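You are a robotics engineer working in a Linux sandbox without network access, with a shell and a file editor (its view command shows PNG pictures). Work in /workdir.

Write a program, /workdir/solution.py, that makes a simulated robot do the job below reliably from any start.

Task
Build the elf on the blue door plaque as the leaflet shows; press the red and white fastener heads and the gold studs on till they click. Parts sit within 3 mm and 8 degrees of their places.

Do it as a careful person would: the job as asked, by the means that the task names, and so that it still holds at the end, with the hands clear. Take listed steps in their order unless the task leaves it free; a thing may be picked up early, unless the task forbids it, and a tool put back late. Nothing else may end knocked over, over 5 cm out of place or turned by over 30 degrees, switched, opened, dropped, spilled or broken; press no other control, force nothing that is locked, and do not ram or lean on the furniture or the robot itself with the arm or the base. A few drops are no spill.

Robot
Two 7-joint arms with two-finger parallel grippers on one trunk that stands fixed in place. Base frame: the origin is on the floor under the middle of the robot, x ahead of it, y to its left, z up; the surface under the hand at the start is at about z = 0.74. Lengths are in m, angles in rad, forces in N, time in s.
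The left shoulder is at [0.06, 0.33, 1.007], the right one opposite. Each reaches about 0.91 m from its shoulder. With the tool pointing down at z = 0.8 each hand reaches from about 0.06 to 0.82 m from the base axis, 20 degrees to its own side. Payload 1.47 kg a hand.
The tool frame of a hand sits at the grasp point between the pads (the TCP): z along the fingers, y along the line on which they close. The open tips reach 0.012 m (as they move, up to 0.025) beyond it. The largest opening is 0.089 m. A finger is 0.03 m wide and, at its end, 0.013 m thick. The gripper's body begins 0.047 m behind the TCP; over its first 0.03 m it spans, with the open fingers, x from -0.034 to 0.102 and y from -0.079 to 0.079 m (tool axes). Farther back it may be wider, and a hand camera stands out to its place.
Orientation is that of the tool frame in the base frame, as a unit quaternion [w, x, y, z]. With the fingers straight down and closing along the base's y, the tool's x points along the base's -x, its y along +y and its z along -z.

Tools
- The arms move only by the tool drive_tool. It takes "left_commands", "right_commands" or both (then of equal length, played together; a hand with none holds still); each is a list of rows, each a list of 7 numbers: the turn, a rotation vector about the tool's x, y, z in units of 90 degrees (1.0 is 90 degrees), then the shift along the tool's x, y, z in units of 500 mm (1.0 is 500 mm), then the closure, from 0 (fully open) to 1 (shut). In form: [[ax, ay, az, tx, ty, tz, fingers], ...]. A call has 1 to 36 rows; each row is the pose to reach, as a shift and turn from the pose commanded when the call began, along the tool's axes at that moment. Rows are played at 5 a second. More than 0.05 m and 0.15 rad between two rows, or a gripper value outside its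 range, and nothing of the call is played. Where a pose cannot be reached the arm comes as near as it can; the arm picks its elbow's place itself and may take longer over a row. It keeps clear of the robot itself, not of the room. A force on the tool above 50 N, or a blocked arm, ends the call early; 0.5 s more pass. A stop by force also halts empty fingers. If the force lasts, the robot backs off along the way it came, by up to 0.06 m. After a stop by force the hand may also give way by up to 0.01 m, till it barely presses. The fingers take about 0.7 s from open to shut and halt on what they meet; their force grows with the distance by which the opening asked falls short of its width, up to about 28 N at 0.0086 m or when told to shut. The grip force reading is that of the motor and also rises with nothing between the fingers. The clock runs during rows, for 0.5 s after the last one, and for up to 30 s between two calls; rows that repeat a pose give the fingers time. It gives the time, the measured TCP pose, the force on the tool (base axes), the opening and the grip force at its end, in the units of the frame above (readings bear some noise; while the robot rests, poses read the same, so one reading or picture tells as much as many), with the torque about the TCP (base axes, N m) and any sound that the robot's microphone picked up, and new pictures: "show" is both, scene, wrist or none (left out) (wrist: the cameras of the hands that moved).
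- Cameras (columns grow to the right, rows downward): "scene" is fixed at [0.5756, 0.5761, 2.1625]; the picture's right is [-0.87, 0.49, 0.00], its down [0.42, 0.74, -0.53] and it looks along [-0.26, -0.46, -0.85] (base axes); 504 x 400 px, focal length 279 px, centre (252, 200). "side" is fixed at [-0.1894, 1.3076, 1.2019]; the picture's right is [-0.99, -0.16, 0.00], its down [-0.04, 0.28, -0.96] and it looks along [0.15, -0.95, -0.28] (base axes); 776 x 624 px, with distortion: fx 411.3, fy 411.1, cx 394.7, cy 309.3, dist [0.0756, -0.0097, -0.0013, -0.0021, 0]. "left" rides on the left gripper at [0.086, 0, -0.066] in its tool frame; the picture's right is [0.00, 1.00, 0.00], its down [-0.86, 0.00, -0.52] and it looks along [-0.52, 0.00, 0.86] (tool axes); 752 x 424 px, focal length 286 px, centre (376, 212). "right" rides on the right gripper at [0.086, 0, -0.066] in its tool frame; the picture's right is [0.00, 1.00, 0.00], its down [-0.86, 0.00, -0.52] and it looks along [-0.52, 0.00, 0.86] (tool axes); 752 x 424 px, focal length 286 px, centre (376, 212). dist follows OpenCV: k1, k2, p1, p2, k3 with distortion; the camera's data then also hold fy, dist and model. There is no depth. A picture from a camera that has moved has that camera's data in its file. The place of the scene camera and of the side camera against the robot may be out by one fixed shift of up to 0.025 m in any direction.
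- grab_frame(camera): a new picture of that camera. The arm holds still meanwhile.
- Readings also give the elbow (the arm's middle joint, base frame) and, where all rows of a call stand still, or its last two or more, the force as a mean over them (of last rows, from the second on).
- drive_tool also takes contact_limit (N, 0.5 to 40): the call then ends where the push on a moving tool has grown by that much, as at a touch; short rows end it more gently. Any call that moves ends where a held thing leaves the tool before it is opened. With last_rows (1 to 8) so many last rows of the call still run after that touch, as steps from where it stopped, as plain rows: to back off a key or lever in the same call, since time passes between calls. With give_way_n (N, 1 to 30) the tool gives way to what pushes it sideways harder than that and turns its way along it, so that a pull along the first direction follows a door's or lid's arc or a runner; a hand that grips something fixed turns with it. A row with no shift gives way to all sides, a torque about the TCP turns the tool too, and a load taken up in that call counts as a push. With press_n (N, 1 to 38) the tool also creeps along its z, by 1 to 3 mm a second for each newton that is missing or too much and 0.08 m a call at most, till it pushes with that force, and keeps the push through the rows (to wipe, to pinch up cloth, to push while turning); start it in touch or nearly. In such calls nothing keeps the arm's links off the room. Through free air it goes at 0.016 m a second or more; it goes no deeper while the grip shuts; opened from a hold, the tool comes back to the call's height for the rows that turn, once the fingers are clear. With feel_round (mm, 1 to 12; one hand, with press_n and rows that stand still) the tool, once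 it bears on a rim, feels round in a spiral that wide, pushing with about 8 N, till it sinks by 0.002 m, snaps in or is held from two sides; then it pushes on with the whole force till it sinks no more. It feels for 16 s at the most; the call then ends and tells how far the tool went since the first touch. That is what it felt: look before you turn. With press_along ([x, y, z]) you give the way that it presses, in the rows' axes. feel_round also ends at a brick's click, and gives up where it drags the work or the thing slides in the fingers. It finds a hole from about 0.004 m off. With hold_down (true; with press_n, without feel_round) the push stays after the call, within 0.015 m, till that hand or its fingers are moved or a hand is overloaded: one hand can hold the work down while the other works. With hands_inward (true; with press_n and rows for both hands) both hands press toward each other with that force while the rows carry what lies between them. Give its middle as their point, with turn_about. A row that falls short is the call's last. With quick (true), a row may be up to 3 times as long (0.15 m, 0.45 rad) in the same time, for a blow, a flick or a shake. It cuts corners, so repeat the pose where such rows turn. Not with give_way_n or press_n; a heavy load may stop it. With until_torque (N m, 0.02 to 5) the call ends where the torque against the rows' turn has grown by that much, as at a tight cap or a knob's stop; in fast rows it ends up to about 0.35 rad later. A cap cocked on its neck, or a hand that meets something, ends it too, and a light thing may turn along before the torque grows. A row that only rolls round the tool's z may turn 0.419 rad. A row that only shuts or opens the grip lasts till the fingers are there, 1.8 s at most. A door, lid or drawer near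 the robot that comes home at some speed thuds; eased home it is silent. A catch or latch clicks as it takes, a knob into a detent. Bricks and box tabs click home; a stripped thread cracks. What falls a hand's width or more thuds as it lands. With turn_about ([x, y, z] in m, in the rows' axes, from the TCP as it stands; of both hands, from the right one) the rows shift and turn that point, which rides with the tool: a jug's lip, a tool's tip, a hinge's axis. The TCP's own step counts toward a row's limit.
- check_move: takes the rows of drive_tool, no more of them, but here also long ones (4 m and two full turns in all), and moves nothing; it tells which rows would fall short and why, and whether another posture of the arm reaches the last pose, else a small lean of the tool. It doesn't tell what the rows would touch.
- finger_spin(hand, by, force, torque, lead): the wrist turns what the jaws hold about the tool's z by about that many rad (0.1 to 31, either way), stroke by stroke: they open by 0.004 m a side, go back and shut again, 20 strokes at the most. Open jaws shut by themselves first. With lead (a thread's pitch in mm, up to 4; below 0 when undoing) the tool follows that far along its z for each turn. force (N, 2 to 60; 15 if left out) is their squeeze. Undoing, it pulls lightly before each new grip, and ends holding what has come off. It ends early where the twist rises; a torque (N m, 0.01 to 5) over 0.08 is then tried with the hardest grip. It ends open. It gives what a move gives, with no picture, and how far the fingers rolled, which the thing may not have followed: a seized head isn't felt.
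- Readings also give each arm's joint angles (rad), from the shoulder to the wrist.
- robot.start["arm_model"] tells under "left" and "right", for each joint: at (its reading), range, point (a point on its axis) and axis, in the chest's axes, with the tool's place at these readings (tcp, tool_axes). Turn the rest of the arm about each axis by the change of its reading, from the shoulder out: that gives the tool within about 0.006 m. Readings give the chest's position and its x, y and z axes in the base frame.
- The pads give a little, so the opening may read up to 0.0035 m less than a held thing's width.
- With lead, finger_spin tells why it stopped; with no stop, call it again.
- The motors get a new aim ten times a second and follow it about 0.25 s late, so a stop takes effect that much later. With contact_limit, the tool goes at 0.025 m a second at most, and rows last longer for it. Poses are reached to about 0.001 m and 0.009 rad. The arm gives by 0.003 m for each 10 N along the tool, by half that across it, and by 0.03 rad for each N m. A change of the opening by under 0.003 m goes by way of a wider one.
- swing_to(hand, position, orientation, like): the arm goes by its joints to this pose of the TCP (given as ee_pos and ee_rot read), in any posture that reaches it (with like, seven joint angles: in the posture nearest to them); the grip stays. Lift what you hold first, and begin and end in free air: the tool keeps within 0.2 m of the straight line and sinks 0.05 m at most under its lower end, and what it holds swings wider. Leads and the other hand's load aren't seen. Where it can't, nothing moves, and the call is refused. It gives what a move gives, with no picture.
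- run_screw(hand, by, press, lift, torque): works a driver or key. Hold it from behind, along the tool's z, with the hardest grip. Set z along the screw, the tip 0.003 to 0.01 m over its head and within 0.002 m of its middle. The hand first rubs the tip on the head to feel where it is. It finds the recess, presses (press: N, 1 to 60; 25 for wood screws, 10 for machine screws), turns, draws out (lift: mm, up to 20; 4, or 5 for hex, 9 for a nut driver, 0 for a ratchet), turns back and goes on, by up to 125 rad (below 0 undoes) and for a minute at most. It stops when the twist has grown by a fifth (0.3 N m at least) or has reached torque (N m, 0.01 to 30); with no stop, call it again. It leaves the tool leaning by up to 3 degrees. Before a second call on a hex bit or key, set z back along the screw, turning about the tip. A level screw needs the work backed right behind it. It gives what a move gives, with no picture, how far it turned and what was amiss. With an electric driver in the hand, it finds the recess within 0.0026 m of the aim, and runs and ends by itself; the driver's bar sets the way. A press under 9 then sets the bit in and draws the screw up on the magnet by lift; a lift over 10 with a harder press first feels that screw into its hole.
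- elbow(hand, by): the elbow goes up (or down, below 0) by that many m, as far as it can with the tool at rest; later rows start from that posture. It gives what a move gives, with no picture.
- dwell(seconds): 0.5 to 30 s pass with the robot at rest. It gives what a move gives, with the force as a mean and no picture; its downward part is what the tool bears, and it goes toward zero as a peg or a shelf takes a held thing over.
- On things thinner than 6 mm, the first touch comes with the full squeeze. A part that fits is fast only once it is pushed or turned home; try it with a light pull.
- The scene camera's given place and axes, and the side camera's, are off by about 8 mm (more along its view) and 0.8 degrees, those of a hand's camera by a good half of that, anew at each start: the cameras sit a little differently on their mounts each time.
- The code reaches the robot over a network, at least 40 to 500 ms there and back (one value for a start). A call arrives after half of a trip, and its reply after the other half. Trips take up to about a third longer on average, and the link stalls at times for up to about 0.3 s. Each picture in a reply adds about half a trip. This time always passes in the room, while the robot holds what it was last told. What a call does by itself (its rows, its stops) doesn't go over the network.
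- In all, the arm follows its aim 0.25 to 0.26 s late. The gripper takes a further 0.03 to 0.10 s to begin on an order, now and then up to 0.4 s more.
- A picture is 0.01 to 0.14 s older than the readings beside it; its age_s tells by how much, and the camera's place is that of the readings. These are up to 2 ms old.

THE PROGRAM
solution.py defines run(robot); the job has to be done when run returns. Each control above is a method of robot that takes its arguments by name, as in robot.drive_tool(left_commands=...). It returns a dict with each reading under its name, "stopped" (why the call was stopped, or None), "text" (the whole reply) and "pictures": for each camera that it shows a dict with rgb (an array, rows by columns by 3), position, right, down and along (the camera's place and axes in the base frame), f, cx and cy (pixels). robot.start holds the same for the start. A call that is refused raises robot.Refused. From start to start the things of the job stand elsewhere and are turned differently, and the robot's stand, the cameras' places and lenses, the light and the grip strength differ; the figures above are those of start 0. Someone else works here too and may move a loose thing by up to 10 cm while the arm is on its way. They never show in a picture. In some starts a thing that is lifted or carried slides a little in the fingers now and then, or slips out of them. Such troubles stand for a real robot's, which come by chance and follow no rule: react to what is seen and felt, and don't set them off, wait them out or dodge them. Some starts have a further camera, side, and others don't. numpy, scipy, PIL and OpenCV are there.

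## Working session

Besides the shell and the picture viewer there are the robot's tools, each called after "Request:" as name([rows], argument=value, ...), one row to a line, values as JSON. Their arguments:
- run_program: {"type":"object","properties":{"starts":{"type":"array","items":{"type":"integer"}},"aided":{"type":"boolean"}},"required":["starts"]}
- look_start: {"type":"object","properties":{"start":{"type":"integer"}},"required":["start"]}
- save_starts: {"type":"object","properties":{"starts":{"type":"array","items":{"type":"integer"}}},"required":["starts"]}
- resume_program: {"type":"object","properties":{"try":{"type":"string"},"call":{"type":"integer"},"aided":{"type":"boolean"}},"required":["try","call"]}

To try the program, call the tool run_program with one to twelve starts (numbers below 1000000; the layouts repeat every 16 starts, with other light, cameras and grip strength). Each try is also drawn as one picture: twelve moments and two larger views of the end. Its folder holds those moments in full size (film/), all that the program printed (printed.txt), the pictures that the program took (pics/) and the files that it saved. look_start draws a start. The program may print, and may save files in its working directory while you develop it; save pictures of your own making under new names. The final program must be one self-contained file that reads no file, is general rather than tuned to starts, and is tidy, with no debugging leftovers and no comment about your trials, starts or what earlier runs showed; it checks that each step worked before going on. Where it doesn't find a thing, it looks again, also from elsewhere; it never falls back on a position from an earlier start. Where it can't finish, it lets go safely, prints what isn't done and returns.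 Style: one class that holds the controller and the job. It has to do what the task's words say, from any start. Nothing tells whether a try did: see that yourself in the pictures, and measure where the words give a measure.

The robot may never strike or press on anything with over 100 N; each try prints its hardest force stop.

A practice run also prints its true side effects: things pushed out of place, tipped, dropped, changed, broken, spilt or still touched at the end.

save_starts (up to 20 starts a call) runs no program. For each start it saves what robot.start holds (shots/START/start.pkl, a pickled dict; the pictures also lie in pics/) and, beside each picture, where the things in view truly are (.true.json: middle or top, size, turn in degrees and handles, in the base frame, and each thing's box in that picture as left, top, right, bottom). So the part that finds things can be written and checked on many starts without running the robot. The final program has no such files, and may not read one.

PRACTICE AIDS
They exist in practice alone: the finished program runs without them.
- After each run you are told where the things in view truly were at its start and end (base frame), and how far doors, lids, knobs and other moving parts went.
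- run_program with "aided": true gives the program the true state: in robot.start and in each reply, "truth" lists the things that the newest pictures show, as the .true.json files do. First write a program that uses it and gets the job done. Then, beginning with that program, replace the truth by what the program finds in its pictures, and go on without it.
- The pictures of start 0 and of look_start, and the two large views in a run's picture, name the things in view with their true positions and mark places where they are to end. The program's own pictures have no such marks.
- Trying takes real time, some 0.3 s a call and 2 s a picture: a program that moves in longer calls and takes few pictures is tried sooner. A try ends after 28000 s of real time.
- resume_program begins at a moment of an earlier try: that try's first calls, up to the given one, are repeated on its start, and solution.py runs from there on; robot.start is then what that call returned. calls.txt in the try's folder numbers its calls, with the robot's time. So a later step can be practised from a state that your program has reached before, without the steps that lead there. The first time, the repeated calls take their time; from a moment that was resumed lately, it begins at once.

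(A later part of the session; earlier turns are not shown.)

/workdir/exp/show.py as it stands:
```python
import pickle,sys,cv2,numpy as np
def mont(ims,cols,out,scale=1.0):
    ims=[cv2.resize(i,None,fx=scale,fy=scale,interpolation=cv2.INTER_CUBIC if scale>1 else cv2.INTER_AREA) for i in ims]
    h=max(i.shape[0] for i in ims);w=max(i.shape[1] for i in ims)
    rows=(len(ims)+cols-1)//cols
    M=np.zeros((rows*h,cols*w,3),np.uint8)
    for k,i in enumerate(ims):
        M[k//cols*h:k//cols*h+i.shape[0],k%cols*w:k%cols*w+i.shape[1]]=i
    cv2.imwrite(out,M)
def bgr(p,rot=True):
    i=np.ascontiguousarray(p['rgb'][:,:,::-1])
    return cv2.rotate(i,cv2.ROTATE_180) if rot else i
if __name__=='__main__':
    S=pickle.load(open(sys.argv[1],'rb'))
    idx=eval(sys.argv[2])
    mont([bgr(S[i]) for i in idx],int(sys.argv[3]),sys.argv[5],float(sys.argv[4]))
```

View /workdir/v/a.png

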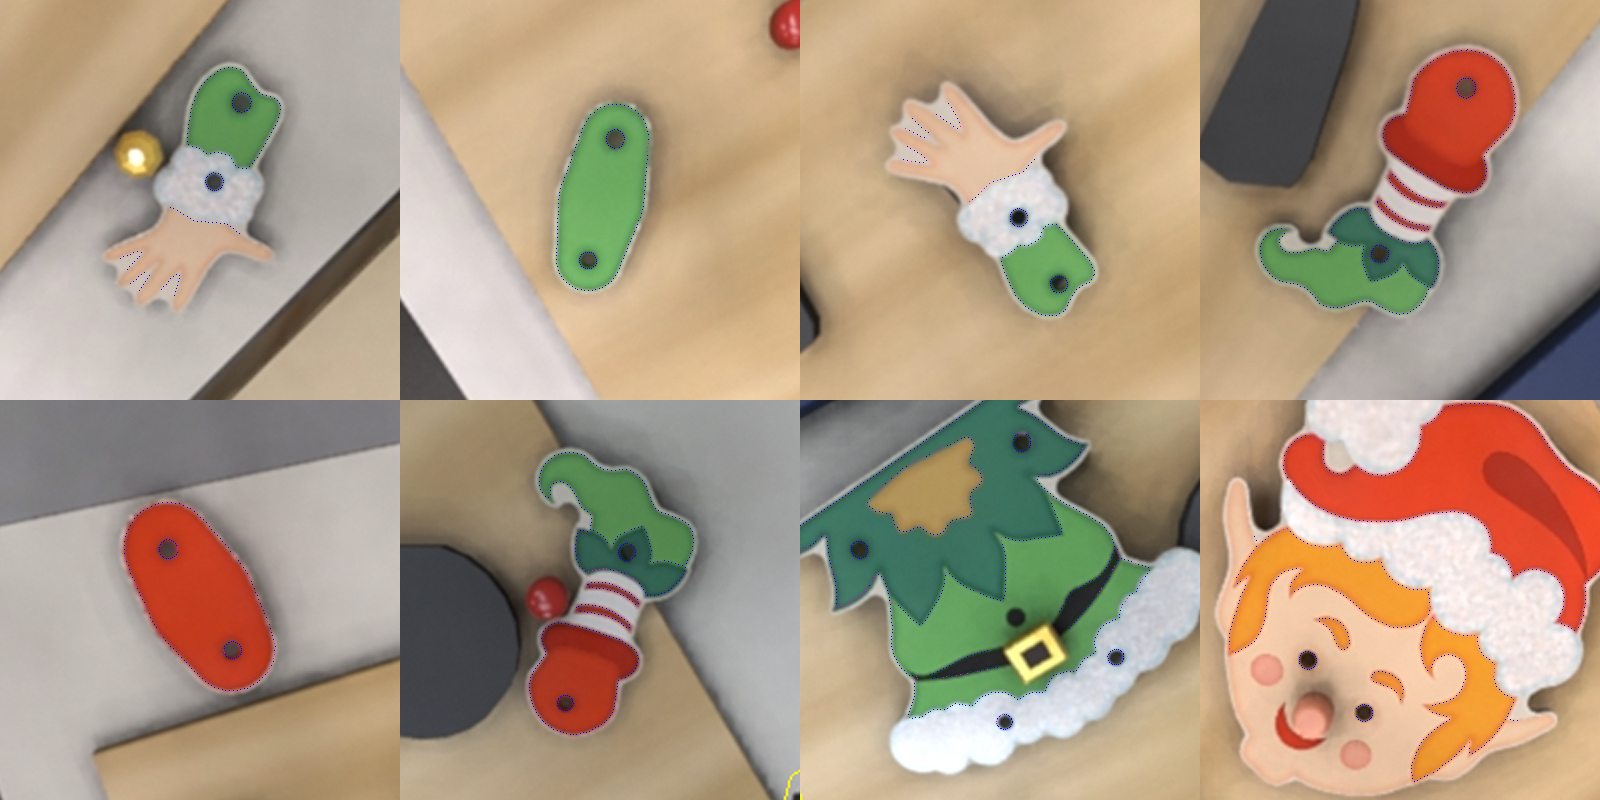

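```bash
cd /workdir; ls; wc -l src/*.py exp/*.py
```

```text
exp
mont.py
pics
runs
shots
show.py
solution.py
src
start0
v
   56 src/00_head.py
  125 src/05_data.py
  388 src/10_geometry.py
   79 exp/ba.py
   40 exp/ba2.py
   15 exp/ba3.py
   61 exp/base.py
   14 exp/export.py
   18 exp/lib.py
   21 exp/pl1.py
   25 exp/pl2.py
   19 exp/pl3.py
   15 exp/pl4.py
    6 exp/plog.py
   33 exp/pt1.py
   36 exp/pt2.py
   58 exp/pt3.py
   16 exp/show.py
   22 exp/t1.py
 1047 total
```

```bash
cd /workdir; cat src/00_head.py; cat src/10_geometry.py
```

```text
"""Build the elf on the door plaque, in the leaflet's order.

Lengths are in m and angles in rad unless a comment says otherwise. Poses are 4x4 matrices. The plaque's frame has its
origin in the middle of the plaque's face, y toward the elf's head and z up. A flat part's frame lies in its printed
face.
"""
from types import SimpleNamespace as Record

import cv2
import numpy as np
from scipy.optimize import least_squares
from scipy.spatial import cKDTree
from scipy.spatial.transform import Rotation

MM = 0.001
DEG = np.pi / 180

# The robot.
SIDE = {"left": 1, "right": -1}
OTHER = {"left": "right", "right": "left"}
DOWN = np.diag([-1.0, 1.0, -1.0])
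FULL_OPENING = 0.089
PAD_HALF = 0.015
FINGER_THICK = 0.013
CAMERA_PLACE = np.array([0.086, 0.0, -0.066])
CAMERA_SLANT = 31 * DEG

# The kit.
TABLE_Z = 0.740
BOARD_Z = TABLE_Z + 6 * MM
FOAM_Z = TABLE_Z + 15 * MM
PLAQUE_Z = TABLE_Z + 14 * MM
PLAQUE_HALF = np.array([0.125, 0.165])
THICK = 5.5 * MM
HOLE_RADIUS = 2.75 * MM
PEG_RADIUS = 2.4 * MM
CAP_RADIUS = 7 * MM
CAP_HEIGHT = 11 * MM

# Pegs on the plaque's +x side, in mm: x, y and the height of the tip.
PEGS = {"shoulder": (31.0, 26.4, 17.7), "elbow": (67.65, 13.3, 17.7), "wrist": (80.4, -7.35, 13.0),
        "hip": (22.5, -49.15, 17.7), "knee": (32.6, -83.8, 17.7), "ankle": (38.2, -138.8, 17.7)}
EYE_PEGS = ((-14.25, 64.6, 19.0), (9.85, 64.6, 19.0))

# Holes of the flat parts, in mm.
HOLES = {"sleeve": ((-19.45, 0), (19.45, 0)), "thigh": ((-18.05, 0), (18.05, 0)),
         "hand": ((67.55, 13.45), (80.55, -7.6)), "boot": ((32.6, -83.75), (38.2, -138.85)),
         "tunic": ((-31, 26.4), (31, 26.4), (-22.5, -49.15), (22.5, -49.15)), "head": ((-14.25, 64.6), (9.85, 64.6))}

# Raised knobs, in mm: middle, half sizes and height.
KNOBS = {"tunic": ((0.0, -32.3), (9.0, 7.0), 10.5), "head": ((-1.4, 53.6), (6.0, 6.0), 12.5)}

PAINT = {"card": (225, 222, 220), "green": (112, 174, 100), "pine": (64, 120, 100), "red": (218, 68, 38),
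         "skin": (230, 190, 160), "orange": (240, 155, 50), "tan": (185, 152, 92), "black": (42, 42, 44),
         "hole": (55, 52, 50)}



# ---------------------------------------------------------------- geometry

def pose(turn=None, shift=(0, 0, 0)):
    matrix = np.eye(4)
    matrix[:3, :3] = np.eye(3) if turn is None else turn
    matrix[:3, 3] = shift
    return matrix


def flat_pose(x, y, z, yaw):
    return pose(Rotation.from_euler("z", yaw).as_matrix(), (x, y, z))


def nudge(six):
    """The pose for a shift followed by a rotation vector."""
    return pose(Rotation.from_rotvec(six[3:6]).as_matrix(), six[:3])


def as_six(matrix):
    return np.r_[matrix[:3, 3], Rotation.from_matrix(matrix[:3, :3]).as_rotvec()]


def inv(matrix):
    return pose(matrix[:3, :3].T, -matrix[:3, :3].T @ matrix[:3, 3])


def moved(matrix, shift):
    return pose(matrix[:3, :3], matrix[:3, 3] + shift)


def raised(matrix, height):
    return moved(matrix, (0, 0, height))


def apply(matrix, points):
    """Carry points into the outer frame; points with two coordinates have z = 0."""
    points = np.asarray(points, float)
    return points @ matrix[:3, :points.shape[-1]].T + matrix[:3, 3]


def yaw_of(matrix):
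    return np.arctan2(matrix[1, 0], matrix[0, 0])


def slope_of(matrix):
    return np.arccos(np.clip(matrix[2, 2], -1, 1))


def wrap(angle):
    return (angle + np.pi) % (2 * np.pi) - np.pi


def heading(angle):
    return np.stack([np.cos(angle), np.sin(angle)], -1)


def unit(vectors):
    return vectors / (np.linalg.norm(vectors, axis=-1, keepdims=True) + 1e-12)


def tool_turn(yaw, tilt, roll=0.0):
    """A tool orientation: yaw 0 has the camera toward the robot, and a positive tilt lifts the camera's side."""
    return Rotation.from_euler("ZYX", (yaw, tilt, roll)).as_matrix() @ DOWN


def tool_angles(tool):
    return Rotation.from_matrix(tool[:3, :3] @ DOWN).as_euler("ZYX")


def tip_depth(opening):
    """How far the finger tips reach beyond the TCP; the fingers swing on links 0.055 m long."""
    return np.sqrt(0.055 ** 2 - (0.0355 - (FULL_OPENING - opening) / 2) ** 2) - 0.030


def number_pairs(text):
    return np.array([pair.split(",") for pair in text.split()], float)


def disc(radius):
    return cv2.getStructuringElement(cv2.MORPH_ELLIPSE, (2 * int(round(radius)) + 1,) * 2)


def fill(image, polygon, value):
    cv2.fillPoly(image, [np.round(np.asarray(polygon) * 16).astype(np.int32)], value, shift=4)


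def circle(middle, radius, count=32):
    return np.asarray(middle) + radius * heading(np.arange(count) * 2 * np.pi / count)


def sample(image, points, outside=0.0):
    """Bilinear values of an image at pixel places of any shape."""
    flat = np.asarray(points, np.float32).reshape(-1, 2)
    flat = np.pad(flat, ((0, -len(flat) % 512), (0, 0))).reshape(-1, 512, 2)
    values = cv2.remap(image, flat, None, cv2.INTER_LINEAR, borderValue=(outside,) * 4)
    shape = np.shape(points)[:-1]
    return values.reshape(-1, *image.shape[2:])[:int(np.prod(shape))].reshape(shape + image.shape[2:])


def ground_grid(middle, half, step):
    """A square-celled grid over the table; columns run along x and rows along y."""
    count = np.ceil(np.broadcast_to(half, 2) / step).astype(int)
    corner = np.asarray(middle[:2]) - count * step
    xy = np.stack(np.meshgrid(*(corner[k] + np.arange(2 * count[k] + 1) * step for k in (0, 1))), -1)
    return Record(corner=corner, step=step, xy=xy, shape=xy.shape[:2])


def cells(grid, points):
    return (np.asarray(points)[..., :2] - grid.corner) / grid.step


# ---------------------------------------------------------------- cameras

def project(view, points):
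    local = apply(inv(view.camera), points)
    return local[..., :2] / np.maximum(local[..., 2:], 1e-3) * view.f + view.centre


def rays(view, pixels):
    flat = (np.asarray(pixels, float) - view.centre) / view.f
    return unit(np.concatenate([flat, np.ones_like(flat[..., :1])], -1) @ view.camera[:3, :3].T)


def on_level(view, pixels, z):
    """Where the rays through these pixels meet the height z."""
    way, eye = rays(view, pixels), view.camera[:3, 3]
    return eye + way * ((z - eye[2]) / np.minimum(way[..., 2:], -1e-3))


def free_mask(view):
    """1 where the picture isn't hidden by the hand's own fingers."""
    mask = np.ones(view.rgb.shape[:2], np.uint8)
    tip, inner = tip_depth(view.opening), view.opening / 2
    for side in (-1, 1):
        finger = [(x * PAD_HALF, side * (inner + y), tip - back) for x in (-1, 1)
                  for y, back in ((0, 0), (FINGER_THICK, 0), (0, 0.07), (0.027, 0.04))]
        link = [(x * 0.02, side * y, tip - back) for x in (-1, 1)
                for y, back in ((inner, 0.045), (inner + 0.036, 0.04), (0.015, 0.085), (0.075, 0.075))]
        for body in (finger, link):
            fill(mask, cv2.convexHull(project(view, apply(view.tool, body)).astype(np.float32))[:, 0], 0)
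    mask[[0, -1]] = mask[:, [0, -1]] = 0
    return cv2.erode(mask, disc(3)).astype(np.float32)


def from_above(view, grid, z):
    """The picture redrawn on a level grid at height z, and where it shows anything."""
    pixels = project(view, np.dstack([grid.xy, np.full(grid.shape, z)])).astype(np.float32)
    coarse = grid.step * view.f / max(view.camera[2, 3] - z, 0.05)
    rgb = cv2.GaussianBlur(view.rgb, (0, 0), 0.4 * coarse) if coarse > 1.3 else view.rgb
    return cv2.remap(rgb, pixels, None, cv2.INTER_LINEAR), cv2.remap(view.free, pixels, None, cv2.INTER_LINEAR) > 0.9


def tint(rgb):
    """Red against green and green against blue, both nearly free of brightness."""
    rgb = np.asarray(rgb, np.float32)
    return (rgb[..., :2] - rgb[..., 1:]) / (rgb.sum(-1, keepdims=True) + 40)


# ---------------------------------------------------------------- the plaque

FLAKE_PLACES = number_pairs(FLAKES) * 0.01 * MM


def find_flakes(view):
    """Pixel places of small white spots on blue."""
    grey = view.rgb @ np.float32([0.6, 0.4, 0.0])
    ground = cv2.morphologyEx(cv2.GaussianBlur(grey, (0, 0), 0.8), cv2.MORPH_OPEN, np.ones((15, 15), np.uint8))
    bright = cv2.GaussianBlur(grey - ground, (0, 0), 0.7) > 20
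    count, labels, boxes, _ = cv2.connectedComponentsWithStats(bright.astype(np.uint8))
    spots = []
    for label in range(1, count):
        x, y, w, h, area = boxes[label]
        if not 2 <= area <= 190 or min(x, y) < 4 or x + w > grey.shape[1] - 4 or y + h > grey.shape[0] - 4:
            continue
        window = np.s_[y - 3:y + h + 3, x - 3:x + w + 3]
        spot = cv2.dilate((labels[window] == label).astype(np.uint8), np.ones((3, 3), np.uint8)) > 0
        ring = view.rgb[window][~spot]
        if np.mean(ring[:, 2] > 1.12 * ring[:, 0]) < 0.95 or ring[:, 0].std() > 11:
            continue
        weight = np.clip(grey[window] - np.median(grey[window][~spot]), 0, None) * spot
        rows, columns = np.mgrid[window]
        spots.append(np.array([(weight * columns).sum(), (weight * rows).sum()]) / weight.sum())
    return np.reshape(spots, (-1, 2))


def plaque_from_flakes(view, guess=None, slack=6 * MM):
    """The plaque's pose as this one picture shows it, with the matched flakes and their pixels; or None."""
    pixels = find_flakes(view)
    if len(pixels) < 9:
        return None
    level = PLAQUE_Z if guess is None else guess[2, 3]
    seen = on_level(view, pixels, level)[:, :2] @ (1, 1j)
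    model = FLAKE_PLACES @ (1, 1j)
    if guess is None:
        yaws, scales, origin, span = np.arange(0, 360, 2) * DEG, np.arange(0.92, 1.09, 0.02), np.median(seen), 0.2
    else:
        turns = np.arange(-(slack // (4 * MM)), slack // (4 * MM) + 1)
        yaws, scales, origin, span = yaw_of(guess) + turns * 1.5 * DEG, (1.0,), guess[:2, 3] @ (1, 1j), slack
    size = 2.5 * MM if guess is None or slack > 8 * MM else 1.2 * MM
    bins = int(2 * span / size) + 2
    best = (0,)
    for factor in (scale * np.exp(1j * yaw) for yaw in yaws for scale in scales):
        offsets = (seen[:, None] - factor * model - origin).ravel()
        offsets = offsets[np.maximum(abs(offsets.real), abs(offsets.imag)) < span]
        index = ((offsets.real + span) // size * bins + (offsets.imag + span) // size).astype(int)
        votes = np.bincount(index, minlength=bins * bins).reshape(bins, bins)
        votes = votes[1:, 1:] + votes[:-1, 1:] + votes[1:, :-1] + votes[:-1, :-1]
        if votes.max() > best[0]:
            cell = (np.array(np.unravel_index(votes.argmax(), votes.shape)) + 1) * size - span
            best = (votes.max(), factor * model + origin + cell @ (1, 1j))
    if best[0] < 8:
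        return None
    expected = project(view, np.c_[best[1].real, best[1].imag, np.full(len(model), level)])
    intrinsic = np.array([[view.f, 0, view.centre[0]], [0, view.f, view.centre[1]], [0, 0, 1]])
    points = np.c_[FLAKE_PLACES, np.zeros(len(model))]
    per_mm = view.f * MM / (view.camera[2, 3] - level)
    for reach in (max(3.5 * per_mm, 4), max(2.5 * per_mm, 3), 2.0, 1.0, 0.7):
        distance, nearest = cKDTree(expected).query(pixels)
        good = distance < reach
        if good.sum() < 9:
            return None
        _, turn, shift = cv2.solvePnP(points[nearest[good]], pixels[good], intrinsic, None, flags=cv2.SOLVEPNP_SQPNP)
        turn, shift = cv2.solvePnPRefineLM(points[nearest[good]], pixels[good], intrinsic, None, turn, shift)
        expected = cv2.projectPoints(points, turn, shift, intrinsic, None)[0][:, 0]
    found = view.camera @ nudge(np.r_[shift[:, 0], turn[:, 0]])
    if slope_of(found) > 6 * DEG or abs(found[2, 3] - level) > 0.03 or good.sum() < (18 if guess is None else 9):
        return None
    return Record(pose=found, points=FLAKE_PLACES[nearest[good]], pixels=pixels[good])


# ---------------------------------------------------------------- flat parts

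def make_drawing(kind, mirrored=False):
    """A part's outline, holes and colour edges, in a frame whose origin is the middle of its holes."""
    flip = np.array([-1 if mirrored else 1, 1])
    origin = np.mean(HOLES[kind], 0) * flip * MM
    holes = np.array(HOLES[kind]) * flip * MM - origin
    layers = [(entry.split(":")[0].strip(), number_pairs(entry.split(":")[1]) * flip * 0.1 * MM - origin)
              for entry in PRINTS[kind].split(";")[:-1]]
    layers += [("hole", circle(hole, HOLE_RADIUS)) for hole in holes]
    outline = layers[0][1]
    low, high = outline.min(0), outline.max(0)
    grid = ground_grid((low + high) / 2, (high - low) / 2 + 6 * MM, 0.125 * MM)
    names = ["outside"] + list(PAINT)
    labels = np.zeros(grid.shape, np.uint8)
    for name, polygon in layers:
        fill(labels, cells(grid, polygon), names.index(name))
    colours = np.float32([(0, 0, 0)] + list(PAINT.values()))
    depth = cv2.distanceTransform((labels > 0).astype(np.uint8), cv2.DIST_L2, 5) * grid.step
    knob = None
    if kind in KNOBS:
        middle, half, height = (np.array(value) * MM for value in KNOBS[kind])
        knob = Record(middle=middle - origin, half=half, height=float(height))

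    def look_up(image, points):
        column, row = np.round(cells(grid, points)).astype(int).T
        return image[row, column]

    edges = []
    for name, polygon in layers[1:]:
        ring = np.vstack([polygon, polygon[:1]])
        along = np.r_[0, np.cumsum(np.linalg.norm(np.diff(ring, axis=0), axis=1))]
        steps = np.arange(0, along[-1], (0.7 if name == "hole" else 1.2) * MM)
        behind, points, ahead = (np.stack([np.interp((steps + d) % along[-1], along, ring[:, k]) for k in (0, 1)], 1)
                                 for d in (-0.7 * MM, 0, 0.7 * MM))
        normals = unit(ahead - behind) @ np.array([[0, -1], [1, 0]])
        normals *= np.sign(cv2.contourArea(polygon.astype(np.float32), oriented=True))
        inner, outer = look_up(labels, points - 0.4 * MM * normals), look_up(labels, points + 0.4 * MM * normals)
        keep = (inner == names.index(name)) & (outer < inner) & (look_up(labels, points - 1.5 * MM * normals) == inner)
        rim = look_up(depth, points) < 1.8 * MM
        keep &= np.where(rim, name != "skin", look_up(labels, points + 1.5 * MM * normals) == outer)
        if knob:
            keep &= (abs(points - knob.middle) > knob.half + 4 * MM).any(1)
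        change = colours[np.maximum(outer, 1)] - colours[inner]
        # The white rim is too thin to be told from what lies beyond it by brightness, so only colour counts there.
        axis = np.where(rim[:, None], np.sign(change[:, :1] - change[:, 1:2]) * np.array([1, -1, 0]), change)
        edges.append(np.c_[points, normals, axis / ((axis * change).sum(1, keepdims=True) + 1e-9), rim][keep])
    edges = np.vstack(edges)
    inside = grid.xy[::8, ::8][labels[::8, ::8] > 0]
    return Record(kind=kind, name=kind + (" (mirrored)" if mirrored else ""), origin=origin, holes=holes, knob=knob,
                  outline=outline, middle=inside.mean(0), points=edges[:, :2], normals=edges[:, 2:4],
                  axes=edges[:, 4:7], rim=edges[:, 7], grid=grid, rgb=colours[labels], inside=labels > 0,
                  symmetric=kind in ("sleeve", "thigh"), stamps={})


def appearance(rgb):
    """Channels for matching a part's print against a picture."""
    return np.dstack([tint(rgb) * np.float32([5, 3]), 0.45 * np.log(rgb.mean(-1) + 40)]).astype(np.float32)


def stamp(drawing, yaw, step):
    """Weights and appearance of a part turned by yaw, on a grid centred on the part's middle."""
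    key = (round(yaw / DEG), step)
    if key not in drawing.stamps:
        if step not in drawing.stamps:
            share = cv2.GaussianBlur(drawing.inside.astype(np.float32), (0, 0), 0.45 * step / drawing.grid.step)
            paint = cv2.GaussianBlur(drawing.rgb, (0, 0), 0.45 * step / drawing.grid.step)
            drawing.stamps[step] = np.dstack([appearance(paint / np.maximum(share, 0.01)[..., None]), share])
        reach = np.linalg.norm(drawing.outline - drawing.middle, axis=1).max()
        xy = ground_grid((0, 0), reach, step).xy @ flat_pose(0, 0, 0, yaw)[:2, :2] + drawing.middle
        values = sample(drawing.stamps[step], cells(drawing.grid, xy))
        weight = np.clip(2 * values[..., 3] - 1, 0, 1)
        drawing.stamps[key] = (weight / weight.sum(), values[..., :3])
    return drawing.stamps[key]


def match_print(view, drawing, middle, reach, z, yaws=None, count=1):
    """The best level poses of a part whose middle is within reach of a point, each with its misfit."""
    step = 2.5 * MM if drawing.knob else 1.5 * MM
    if yaws is None:
        yaws = np.arange(0, 180 if drawing.symmetric else 360, 8) * DEG
    half = len(stamp(drawing, 0, step)[0]) // 2
    places = ground_grid(middle, reach, step)
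    grid = ground_grid(middle, (np.array(places.shape[::-1]) // 2 + half - 0.5) * step, step)
    rgb, seen = from_above(view, grid, z)
    looks = appearance(rgb)
    misfits = []
    for yaw in yaws:
        weight, paint = stamp(drawing, round(wrap(yaw) / (2 * DEG)) * 2 * DEG, step)
        image = np.dstack([looks, (looks ** 2).sum(-1), seen]) * seen[..., None]
        kernel = np.dstack([-2 * paint, np.ones_like(weight), (paint ** 2).sum(-1) - 0.2]) * weight[..., None]
        misfits.append(0.2 + sum(cv2.matchTemplate(np.float32(image[..., part]), np.float32(kernel[..., part]),
                                                   cv2.TM_CCORR) for part in (np.s_[:3], np.s_[3:])))
    misfits = np.array(misfits)
    least, found = misfits.min(0), []
    for _ in range(count):
        row, column = np.unravel_index(least.argmin(), least.shape)
        spot = flat_pose(*places.xy[row, column], z, yaws[misfits[:, row, column].argmin()])
        found.append((float(least[row, column]), spot @ pose(None, (*-drawing.middle, 0))))
        least[np.linalg.norm(places.xy - places.xy[row, column], axis=-1) < 0.02] = np.inf
    return found


def edge_offsets(view, drawing, part, reach):
    """Look along each edge's normal for the expected change of colour."""
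    spots = project(view, apply(part, drawing.points))
    tangents = project(view, apply(part, drawing.points + drawing.normals[:, ::-1] * (-MM, MM))) - spots
    outward = project(view, apply(part, drawing.points + drawing.normals * MM)) - spots
    normals = unit(tangents[:, ::-1] * (-1, 1))
    normals *= np.sign((normals * outward).sum(1))[:, None]
    steps = np.arange(-reach - 1.5, reach + 1.6, 0.5)
    line = spots[:, None] + normals[:, None] * steps[:, None]
    profile = (sample(view.rgb, line) * drawing.axes[:, None]).sum(-1)
    slope = profile[:, 4:] - profile[:, :-4]
    steps = steps[2:-2]
    peak = np.argmax(slope[:, 1:-1] * (1 - 0.4 * (steps[1:-1] / reach) ** 2), 1) + 1
    before, top, after = (slope[np.arange(len(peak)), peak + k] for k in (-1, 0, 1))
    offset = steps[peak] + 0.5 * np.clip((after - before) / (2 * np.maximum(2 * top - before - after, 1e-6)), -1, 1)
    visible = sample(view.free, spots) > 0.9
    found = visible & (top > 0.2) & (top >= before - 0.02) & (top >= after - 0.02)
    return Record(targets=spots + normals * offset[:, None], normals=normals, offset=offset, visible=visible,
                  found=found)


def fit_print(views, drawing, guess, spread=(0.02, 0.02, 0.008, 0.2, 0.2, 0.5), reaches=(6, 6, 4, 3, 2, 1.5, 1.5)):
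    """Refine a part's pose on the colour edges. spread is how far the guess may be out, in the part's frame."""
    centre = pose(None, (*drawing.middle, 0))
    trust = np.r_[1 / np.array(spread), 1 / 0.15]
    state = np.zeros(7)

    def at(values):
        return guess @ centre @ nudge(values) @ inv(centre)

    def residuals(values, seen):
        points = apply(at(values), drawing.points)
        return np.concatenate([(((project(view, points) - edge.targets) * edge.normals).sum(1)
                                + values[6] * drawing.rim)[edge.found] for view, edge in zip(views, seen)])

    for reach in reaches:
        seen = [edge_offsets(view, drawing, at(state), reach) for view in views]
        error = residuals(state, seen)
        if len(error) < 25:
            return Record(pose=guess, score=0.0, visible=0.0, doubt=np.full(6, np.inf))
        slopes = np.stack([(residuals(state + 1e-5 * axis, seen) - error) / 1e-5 for axis in np.eye(7)], 1)
        change = np.zeros(7)
        for _ in range(4):
            # Neighbouring edge points err alike, so each counts for less than its own scatter would suggest.
            weight = 1 / (1 + ((error + slopes @ change) / (0.22 * reach)) ** 2) ** 2 / (0.45 * reach) ** 2
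            normal = slopes.T @ (slopes * weight[:, None]) + np.diag(trust ** 2)
            change = -np.linalg.solve(normal, slopes.T @ (error * weight) + trust ** 2 * state)
        state += change
    seen = [edge_offsets(view, drawing, at(state), 2) for view in views]
    visible = sum(edge.visible.sum() for edge in seen)
    hits = sum((edge.found & (abs(edge.offset) < 0.9)).sum() for edge in seen)
    return Record(pose=at(state), score=hits / max(visible, 1), visible=visible / len(views) / len(drawing.points),
                  doubt=np.sqrt(np.diag(np.linalg.inv(normal)))[:6])
```

```bash
cd /workdir; cat exp/base.py; cat exp/lib.py; cat exp/t1.py; cat exp/export.py
```

```text
import numpy as np, cv2, pickle, time
from scipy.spatial.transform import Rotation as Rot
DOWN=np.array([[-1.,0,0],[0,1,0],[0,0,-1]])
CAM=np.array([0.086,0,-0.066])
SH={'left':np.array([0.06,0.33,1.007]),'right':np.array([0.06,-0.33,1.007])}
def Rz(a): return Rot.from_euler('z',a).as_matrix()
def Ry(a): return Rot.from_euler('y',a).as_matrix()
def Rx(a): return Rot.from_euler('x',a).as_matrix()
def q2R(q): return Rot.from_quat([q[1],q[2],q[3],q[0]]).as_matrix()
def ori(a): return Rz(a[0])@Ry(a[1])@Rx(a[2] if len(a)>2 else 0)@DOWN
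def stretch(h,p,R):
    z=R[:,2]; w=p-0.247*z; d=SH[h]-w; u=d-z*(d@z); u/=np.linalg.norm(u)
    return np.linalg.norm(w+0.076*u-SH[h])
def tipz(w): return 0.012+np.sqrt(0.055**2-(0.035465-(0.089-w)/2)**2)-0.042039
D=np.radians
class B:
    def __init__(s,robot):
        s.r=robot; s.last=robot.start
        s.cmd={}
        for h in('left','right'):
            p,R=s.pose(h); a=Rot.from_matrix(R@DOWN.T).as_euler('ZYX')
            sg=1 if h=='left' else -1
            if sg*a[0]<-0.7: a[0]+=sg*2*np.pi
            s.cmd[h]=(p,a)
        s.grip={h:float(np.clip(1-s.last[h+'_gripper_width']/0.089,0,1)) for h in('left','right')}
        s.shots=[]; s.log=[]
    def pose(s,h): return np.array(s.last[h+'_ee_pos']),q2R(s.last[h+'_ee_rot'])
    def resync(s,h):
        p,R=s.pose(h); a=Rot.from_matrix(R@DOWN.T).as_euler('ZYX'); a[0]+=2*np.pi*np.round((s.cmd[h][1][0]-a[0])/2/np.pi); s.cmd[h]=(p,a)
    def go(s,h,p=None,a=None,g=None,step=0.045,hold=0,quiet=False,**kw):
        p0,a0=s.cmd[h]
        p=p0 if p is None else np.array(p,float); a=a0 if a is None else np.array((list(a)+[0])[:3],float)
        g=s.grip[h] if g is None else g
        n=max(1,int(np.ceil(max(np.linalg.norm(p-p0)/step,np.linalg.norm(a-a0)/0.14))))
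        path=[(p0+(p-p0)*k/n,a0+(a-a0)*k/n) for k in list(range(1,n+1))+[n]*hold]
        while path:
            part,path=path[:20],path[20:]
            pb,ab=s.cmd[h]; Rb=ori(ab)
            rows=[[float(x) for x in list(Rot.from_matrix(Rb.T@ori(aa)).as_rotvec()/(np.pi/2))+list(Rb.T@(pp-pb)/0.5)+[g]] for pp,aa in part]
            out=s.r.drive_tool(**{h+'_commands':rows},**kw)
            s.last=out; s.grip[h]=g; s.cmd[h]=part[-1]
            m=s.pose(h); e=m[0]-part[-1][0]; er=Rot.from_matrix(m[1]@ori(part[-1][1]).T).as_rotvec()
            s.log.append((h,part[-1],m,out[h+'_joint angles'],out[h+'_elbow']))
            if out['stopped'] or 'out of reach' in out['text'] or kw.get('press_n'):
                s.resync(h)
                if not quiet: print('go',h,p.round(4),a.round(2),'->',m[0],out['stopped'],'|',s.extra())
                break
        return out
    def extra(s): return [l for l in s.last['text'].split('\n') if not l.startswith(('t:','left_','right_','chest'))]
    def snap(s,h,tag='',cam=None):
        o=s.r.grab_frame(camera=cam or h)
        pic=dict(o['pictures'][cam or h]); pic['tag']=tag; pic['hand']=h; pic['tcp']=s.pose(h); pic['truth']=o.get('truth'); pic['width']=s.last[h+'_gripper_width']
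        s.shots.append(pic); return pic
    def view(s,h,target,dist,yaw,tilt,tag='',off=0.0):
        R=ori((yaw,tilt)); al=R@np.array([-np.sin(D(31-off)),0,np.cos(D(31-off))])
        p=np.array(target)-al*dist-R@CAM
        st=stretch(h,p,R)
        if st>0.64: print('skip',tag,yaw,tilt,st); return
        s.go(h,p,(yaw,tilt),hold=2); return s.snap(h,tag)
    def save(s): pickle.dump(s.shots,open('shots.pkl','wb')); pickle.dump(s.log,open('log.pkl','wb'))
PARK={'left':[0.32,0.5,1.05],'right':[0.32,-0.5,1.05]}
import glob,pickle,time
exec(''.join(open(f).read() for f in sorted(glob.glob('/workdir/src/*.py')) if int(f.split('/')[-1][:2])<40))
np.set_printoptions(precision=2,suppress=True,linewidth=200)
def oldview(p,he):
    M=np.stack([p['right'],p['down'],p['along']],1); U,_,Vt=np.linalg.svd(M)
    v=Record(rgb=p['rgb'].astype(np.float32),f=p['f'],centre=np.array([p['cx'],p['cy']])-.5,camera=pose(U@Vt,p['position'])@nudge(he),tool=pose(p['tcp'][1],p['tcp'][0]),opening=p.get('width',.089))
    v.free=free_mask(v); return v
def draw(v,fits=(),scale=1,box=None):
    im=np.clip(v.rgb[...,::-1],0,255).astype(np.uint8).copy()
    for c in cv2.findContours((v.free>.5).astype(np.uint8),cv2.RETR_LIST,cv2.CHAIN_APPROX_NONE)[0]: cv2.polylines(im,[c],True,(0,255,255))
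    im=cv2.resize(im,None,fx=scale,fy=scale,interpolation=cv2.INTER_CUBIC)
    for d,T in fits:
        e=edge_offsets(v,d,T,2)
        for u,ok in zip((project(v,apply(T,d.points))+.5)*scale-.5,e.found&(abs(e.offset)<.9)): cv2.circle(im,tuple(np.int32(np.clip(u,-1e4,1e4)+.5)),max(scale//2-1,0),(255,0,0) if ok else (255,0,255),-1)
    if box is not None:
        c=np.int32(np.clip(box[0],box[1],np.array(v.rgb.shape[1::-1])-box[1])*scale); r=box[1]*scale; im=im[c[1]-r:c[1]+r,c[0]-r:c[0]+r]
    return im
from show import mont
import sys; sys.path.insert(0,'exp')
from lib import *
HE,PZ=pickle.load(open('exp/he.pkl','rb'))
t=time.time(); DR={(k,m):make_drawing(k,m) for k in PRINTS for m in((False,True) if k in('hand','boot') else (False,))}; print(time.time()-t,{k:len(d.points) for k,d in DR.items()})
for s in range(0,16,3):
    st=pickle.load(open(f'shots/{s}/start.pkl','rb'))
    for h in SIDE:
        p=dict(st['pictures'][h]); q=st[h+'_ee_rot']; p['tcp']=(st[h+'_ee_pos'],Rotation.from_quat(q[1:]+q[:1]).as_matrix())
        t=time.time(); r=plaque_from_flakes(oldview(p,np.zeros(6))); print(s,h,r and (as_six(r.pose).round(3),len(r.points)),round(time.time()-t,2),end=' | ')
    print()
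items={'handR':(1,9,(0.61,-0.401),-98,.746),'sleeveA':(1,12,(0.474,-0.239),-131,.751),'handL':(1,26,(0.561,0.454),-143,.76),'bootL':(1,29,(0.612,0.277),-66,.751),'thighA':(1,35,(0.476,0.562),112,.745),
'bootR':(2,9,(0.793,-0.226),120,.751),'tunic':(2,12,(0.647,-0.186),6,.76),'head':(2,32,(0.709,0.395),-78,.76)}
ims=[]
for n,(s,i,c,yaw,z) in items.items():
    S=pickle.load(open(f'runs/004_start{s}/shots.pkl','rb'))[i:i+3]; vs=[oldview(p,HE[(s,p['hand'])]) for p in S]
    d=DR[([k for k in PRINTS if n.startswith(k)][0],n.endswith('L'))]
    t=time.time(); m=match_print(vs[0],d,c,0.04,0.753,count=2); t1=time.time()-t
    f=fit_print(vs[:1],d,m[0][1]); f=fit_print(vs,d,f.pose); print(n,[round(x[0],3) for x in m],'%.2f %.2f'%(t1,time.time()-t),'score %.2f vis %.2f'%(f.score,f.visible),as_six(f.pose)*[1e3,1e3,1e3,57.3,57.3,57.3],'slope %.1f'%(slope_of(f.pose)/DEG),f.doubt*1e3)
    for v in vs:
        g=fit_print([v],d,f.pose); print('     ',as_six(inv(f.pose)@g.pose)*[1e3,1e3,1e3,57.3,57.3,57.3],round(g.score,2),g.doubt*[1e3,1e3,1e3,57.3,57.3,57.3])
    ims.append(draw(vs[1],[(d,f.pose)],2,(project(vs[1],apply(f.pose,d.middle)),100)))
mont(ims,4,'v/a.png')
import pickle,numpy as np,textwrap
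polys=pickle.load(open('exp/polys.pkl','rb')); V,P=pickle.load(open('exp/ba4.pkl','rb'))
cnt=np.bincount(np.concatenate([v['j'] for v in V]),minlength=len(P)); P=P[cnt>=5]
from scipy.spatial import cKDTree
d=cKDTree(P).query(P,2)[0][:,1]; print(len(P),(d<0.004).sum()); P=P[(d>0.0036)&(abs(P[:,0])<0.122)&(abs(P[:,1])<0.162)]; P=P[np.lexsort((P[:,0],-(P[:,1]*50).round()))]
def pts(a,k): return ' '.join('%d,%d'%tuple(np.round(p*k)) for p in a)
def wrap(t,first,rest): return textwrap.fill(t,118,initial_indent=first,subsequent_indent=rest)
o=['# The snow flakes printed on the plaque: x,y in the plaque\'s frame, in units of 0.01 mm.','FLAKES = """',wrap(pts(P,1e5),'    ','    '),'"""','',
'# The print of each flat part as coloured polygons, painted in this order: x,y in units of 0.1 mm. "card" is the','# outline. Hand and boot are those for the plaque\'s +x side; the other two are their mirror images.','PRINTS = {']
for k in('sleeve','thigh','hand','boot','tunic','head'):
    o.append('    "%s": """'%k)
    for n,a in polys[k]: o.append(wrap(n+': '+pts(a,10)+';','        ','            '))
    o.append('    """,')
o.append('}'); open('src/05_data.py','w').write('\n'.join(o)+'\n')
```

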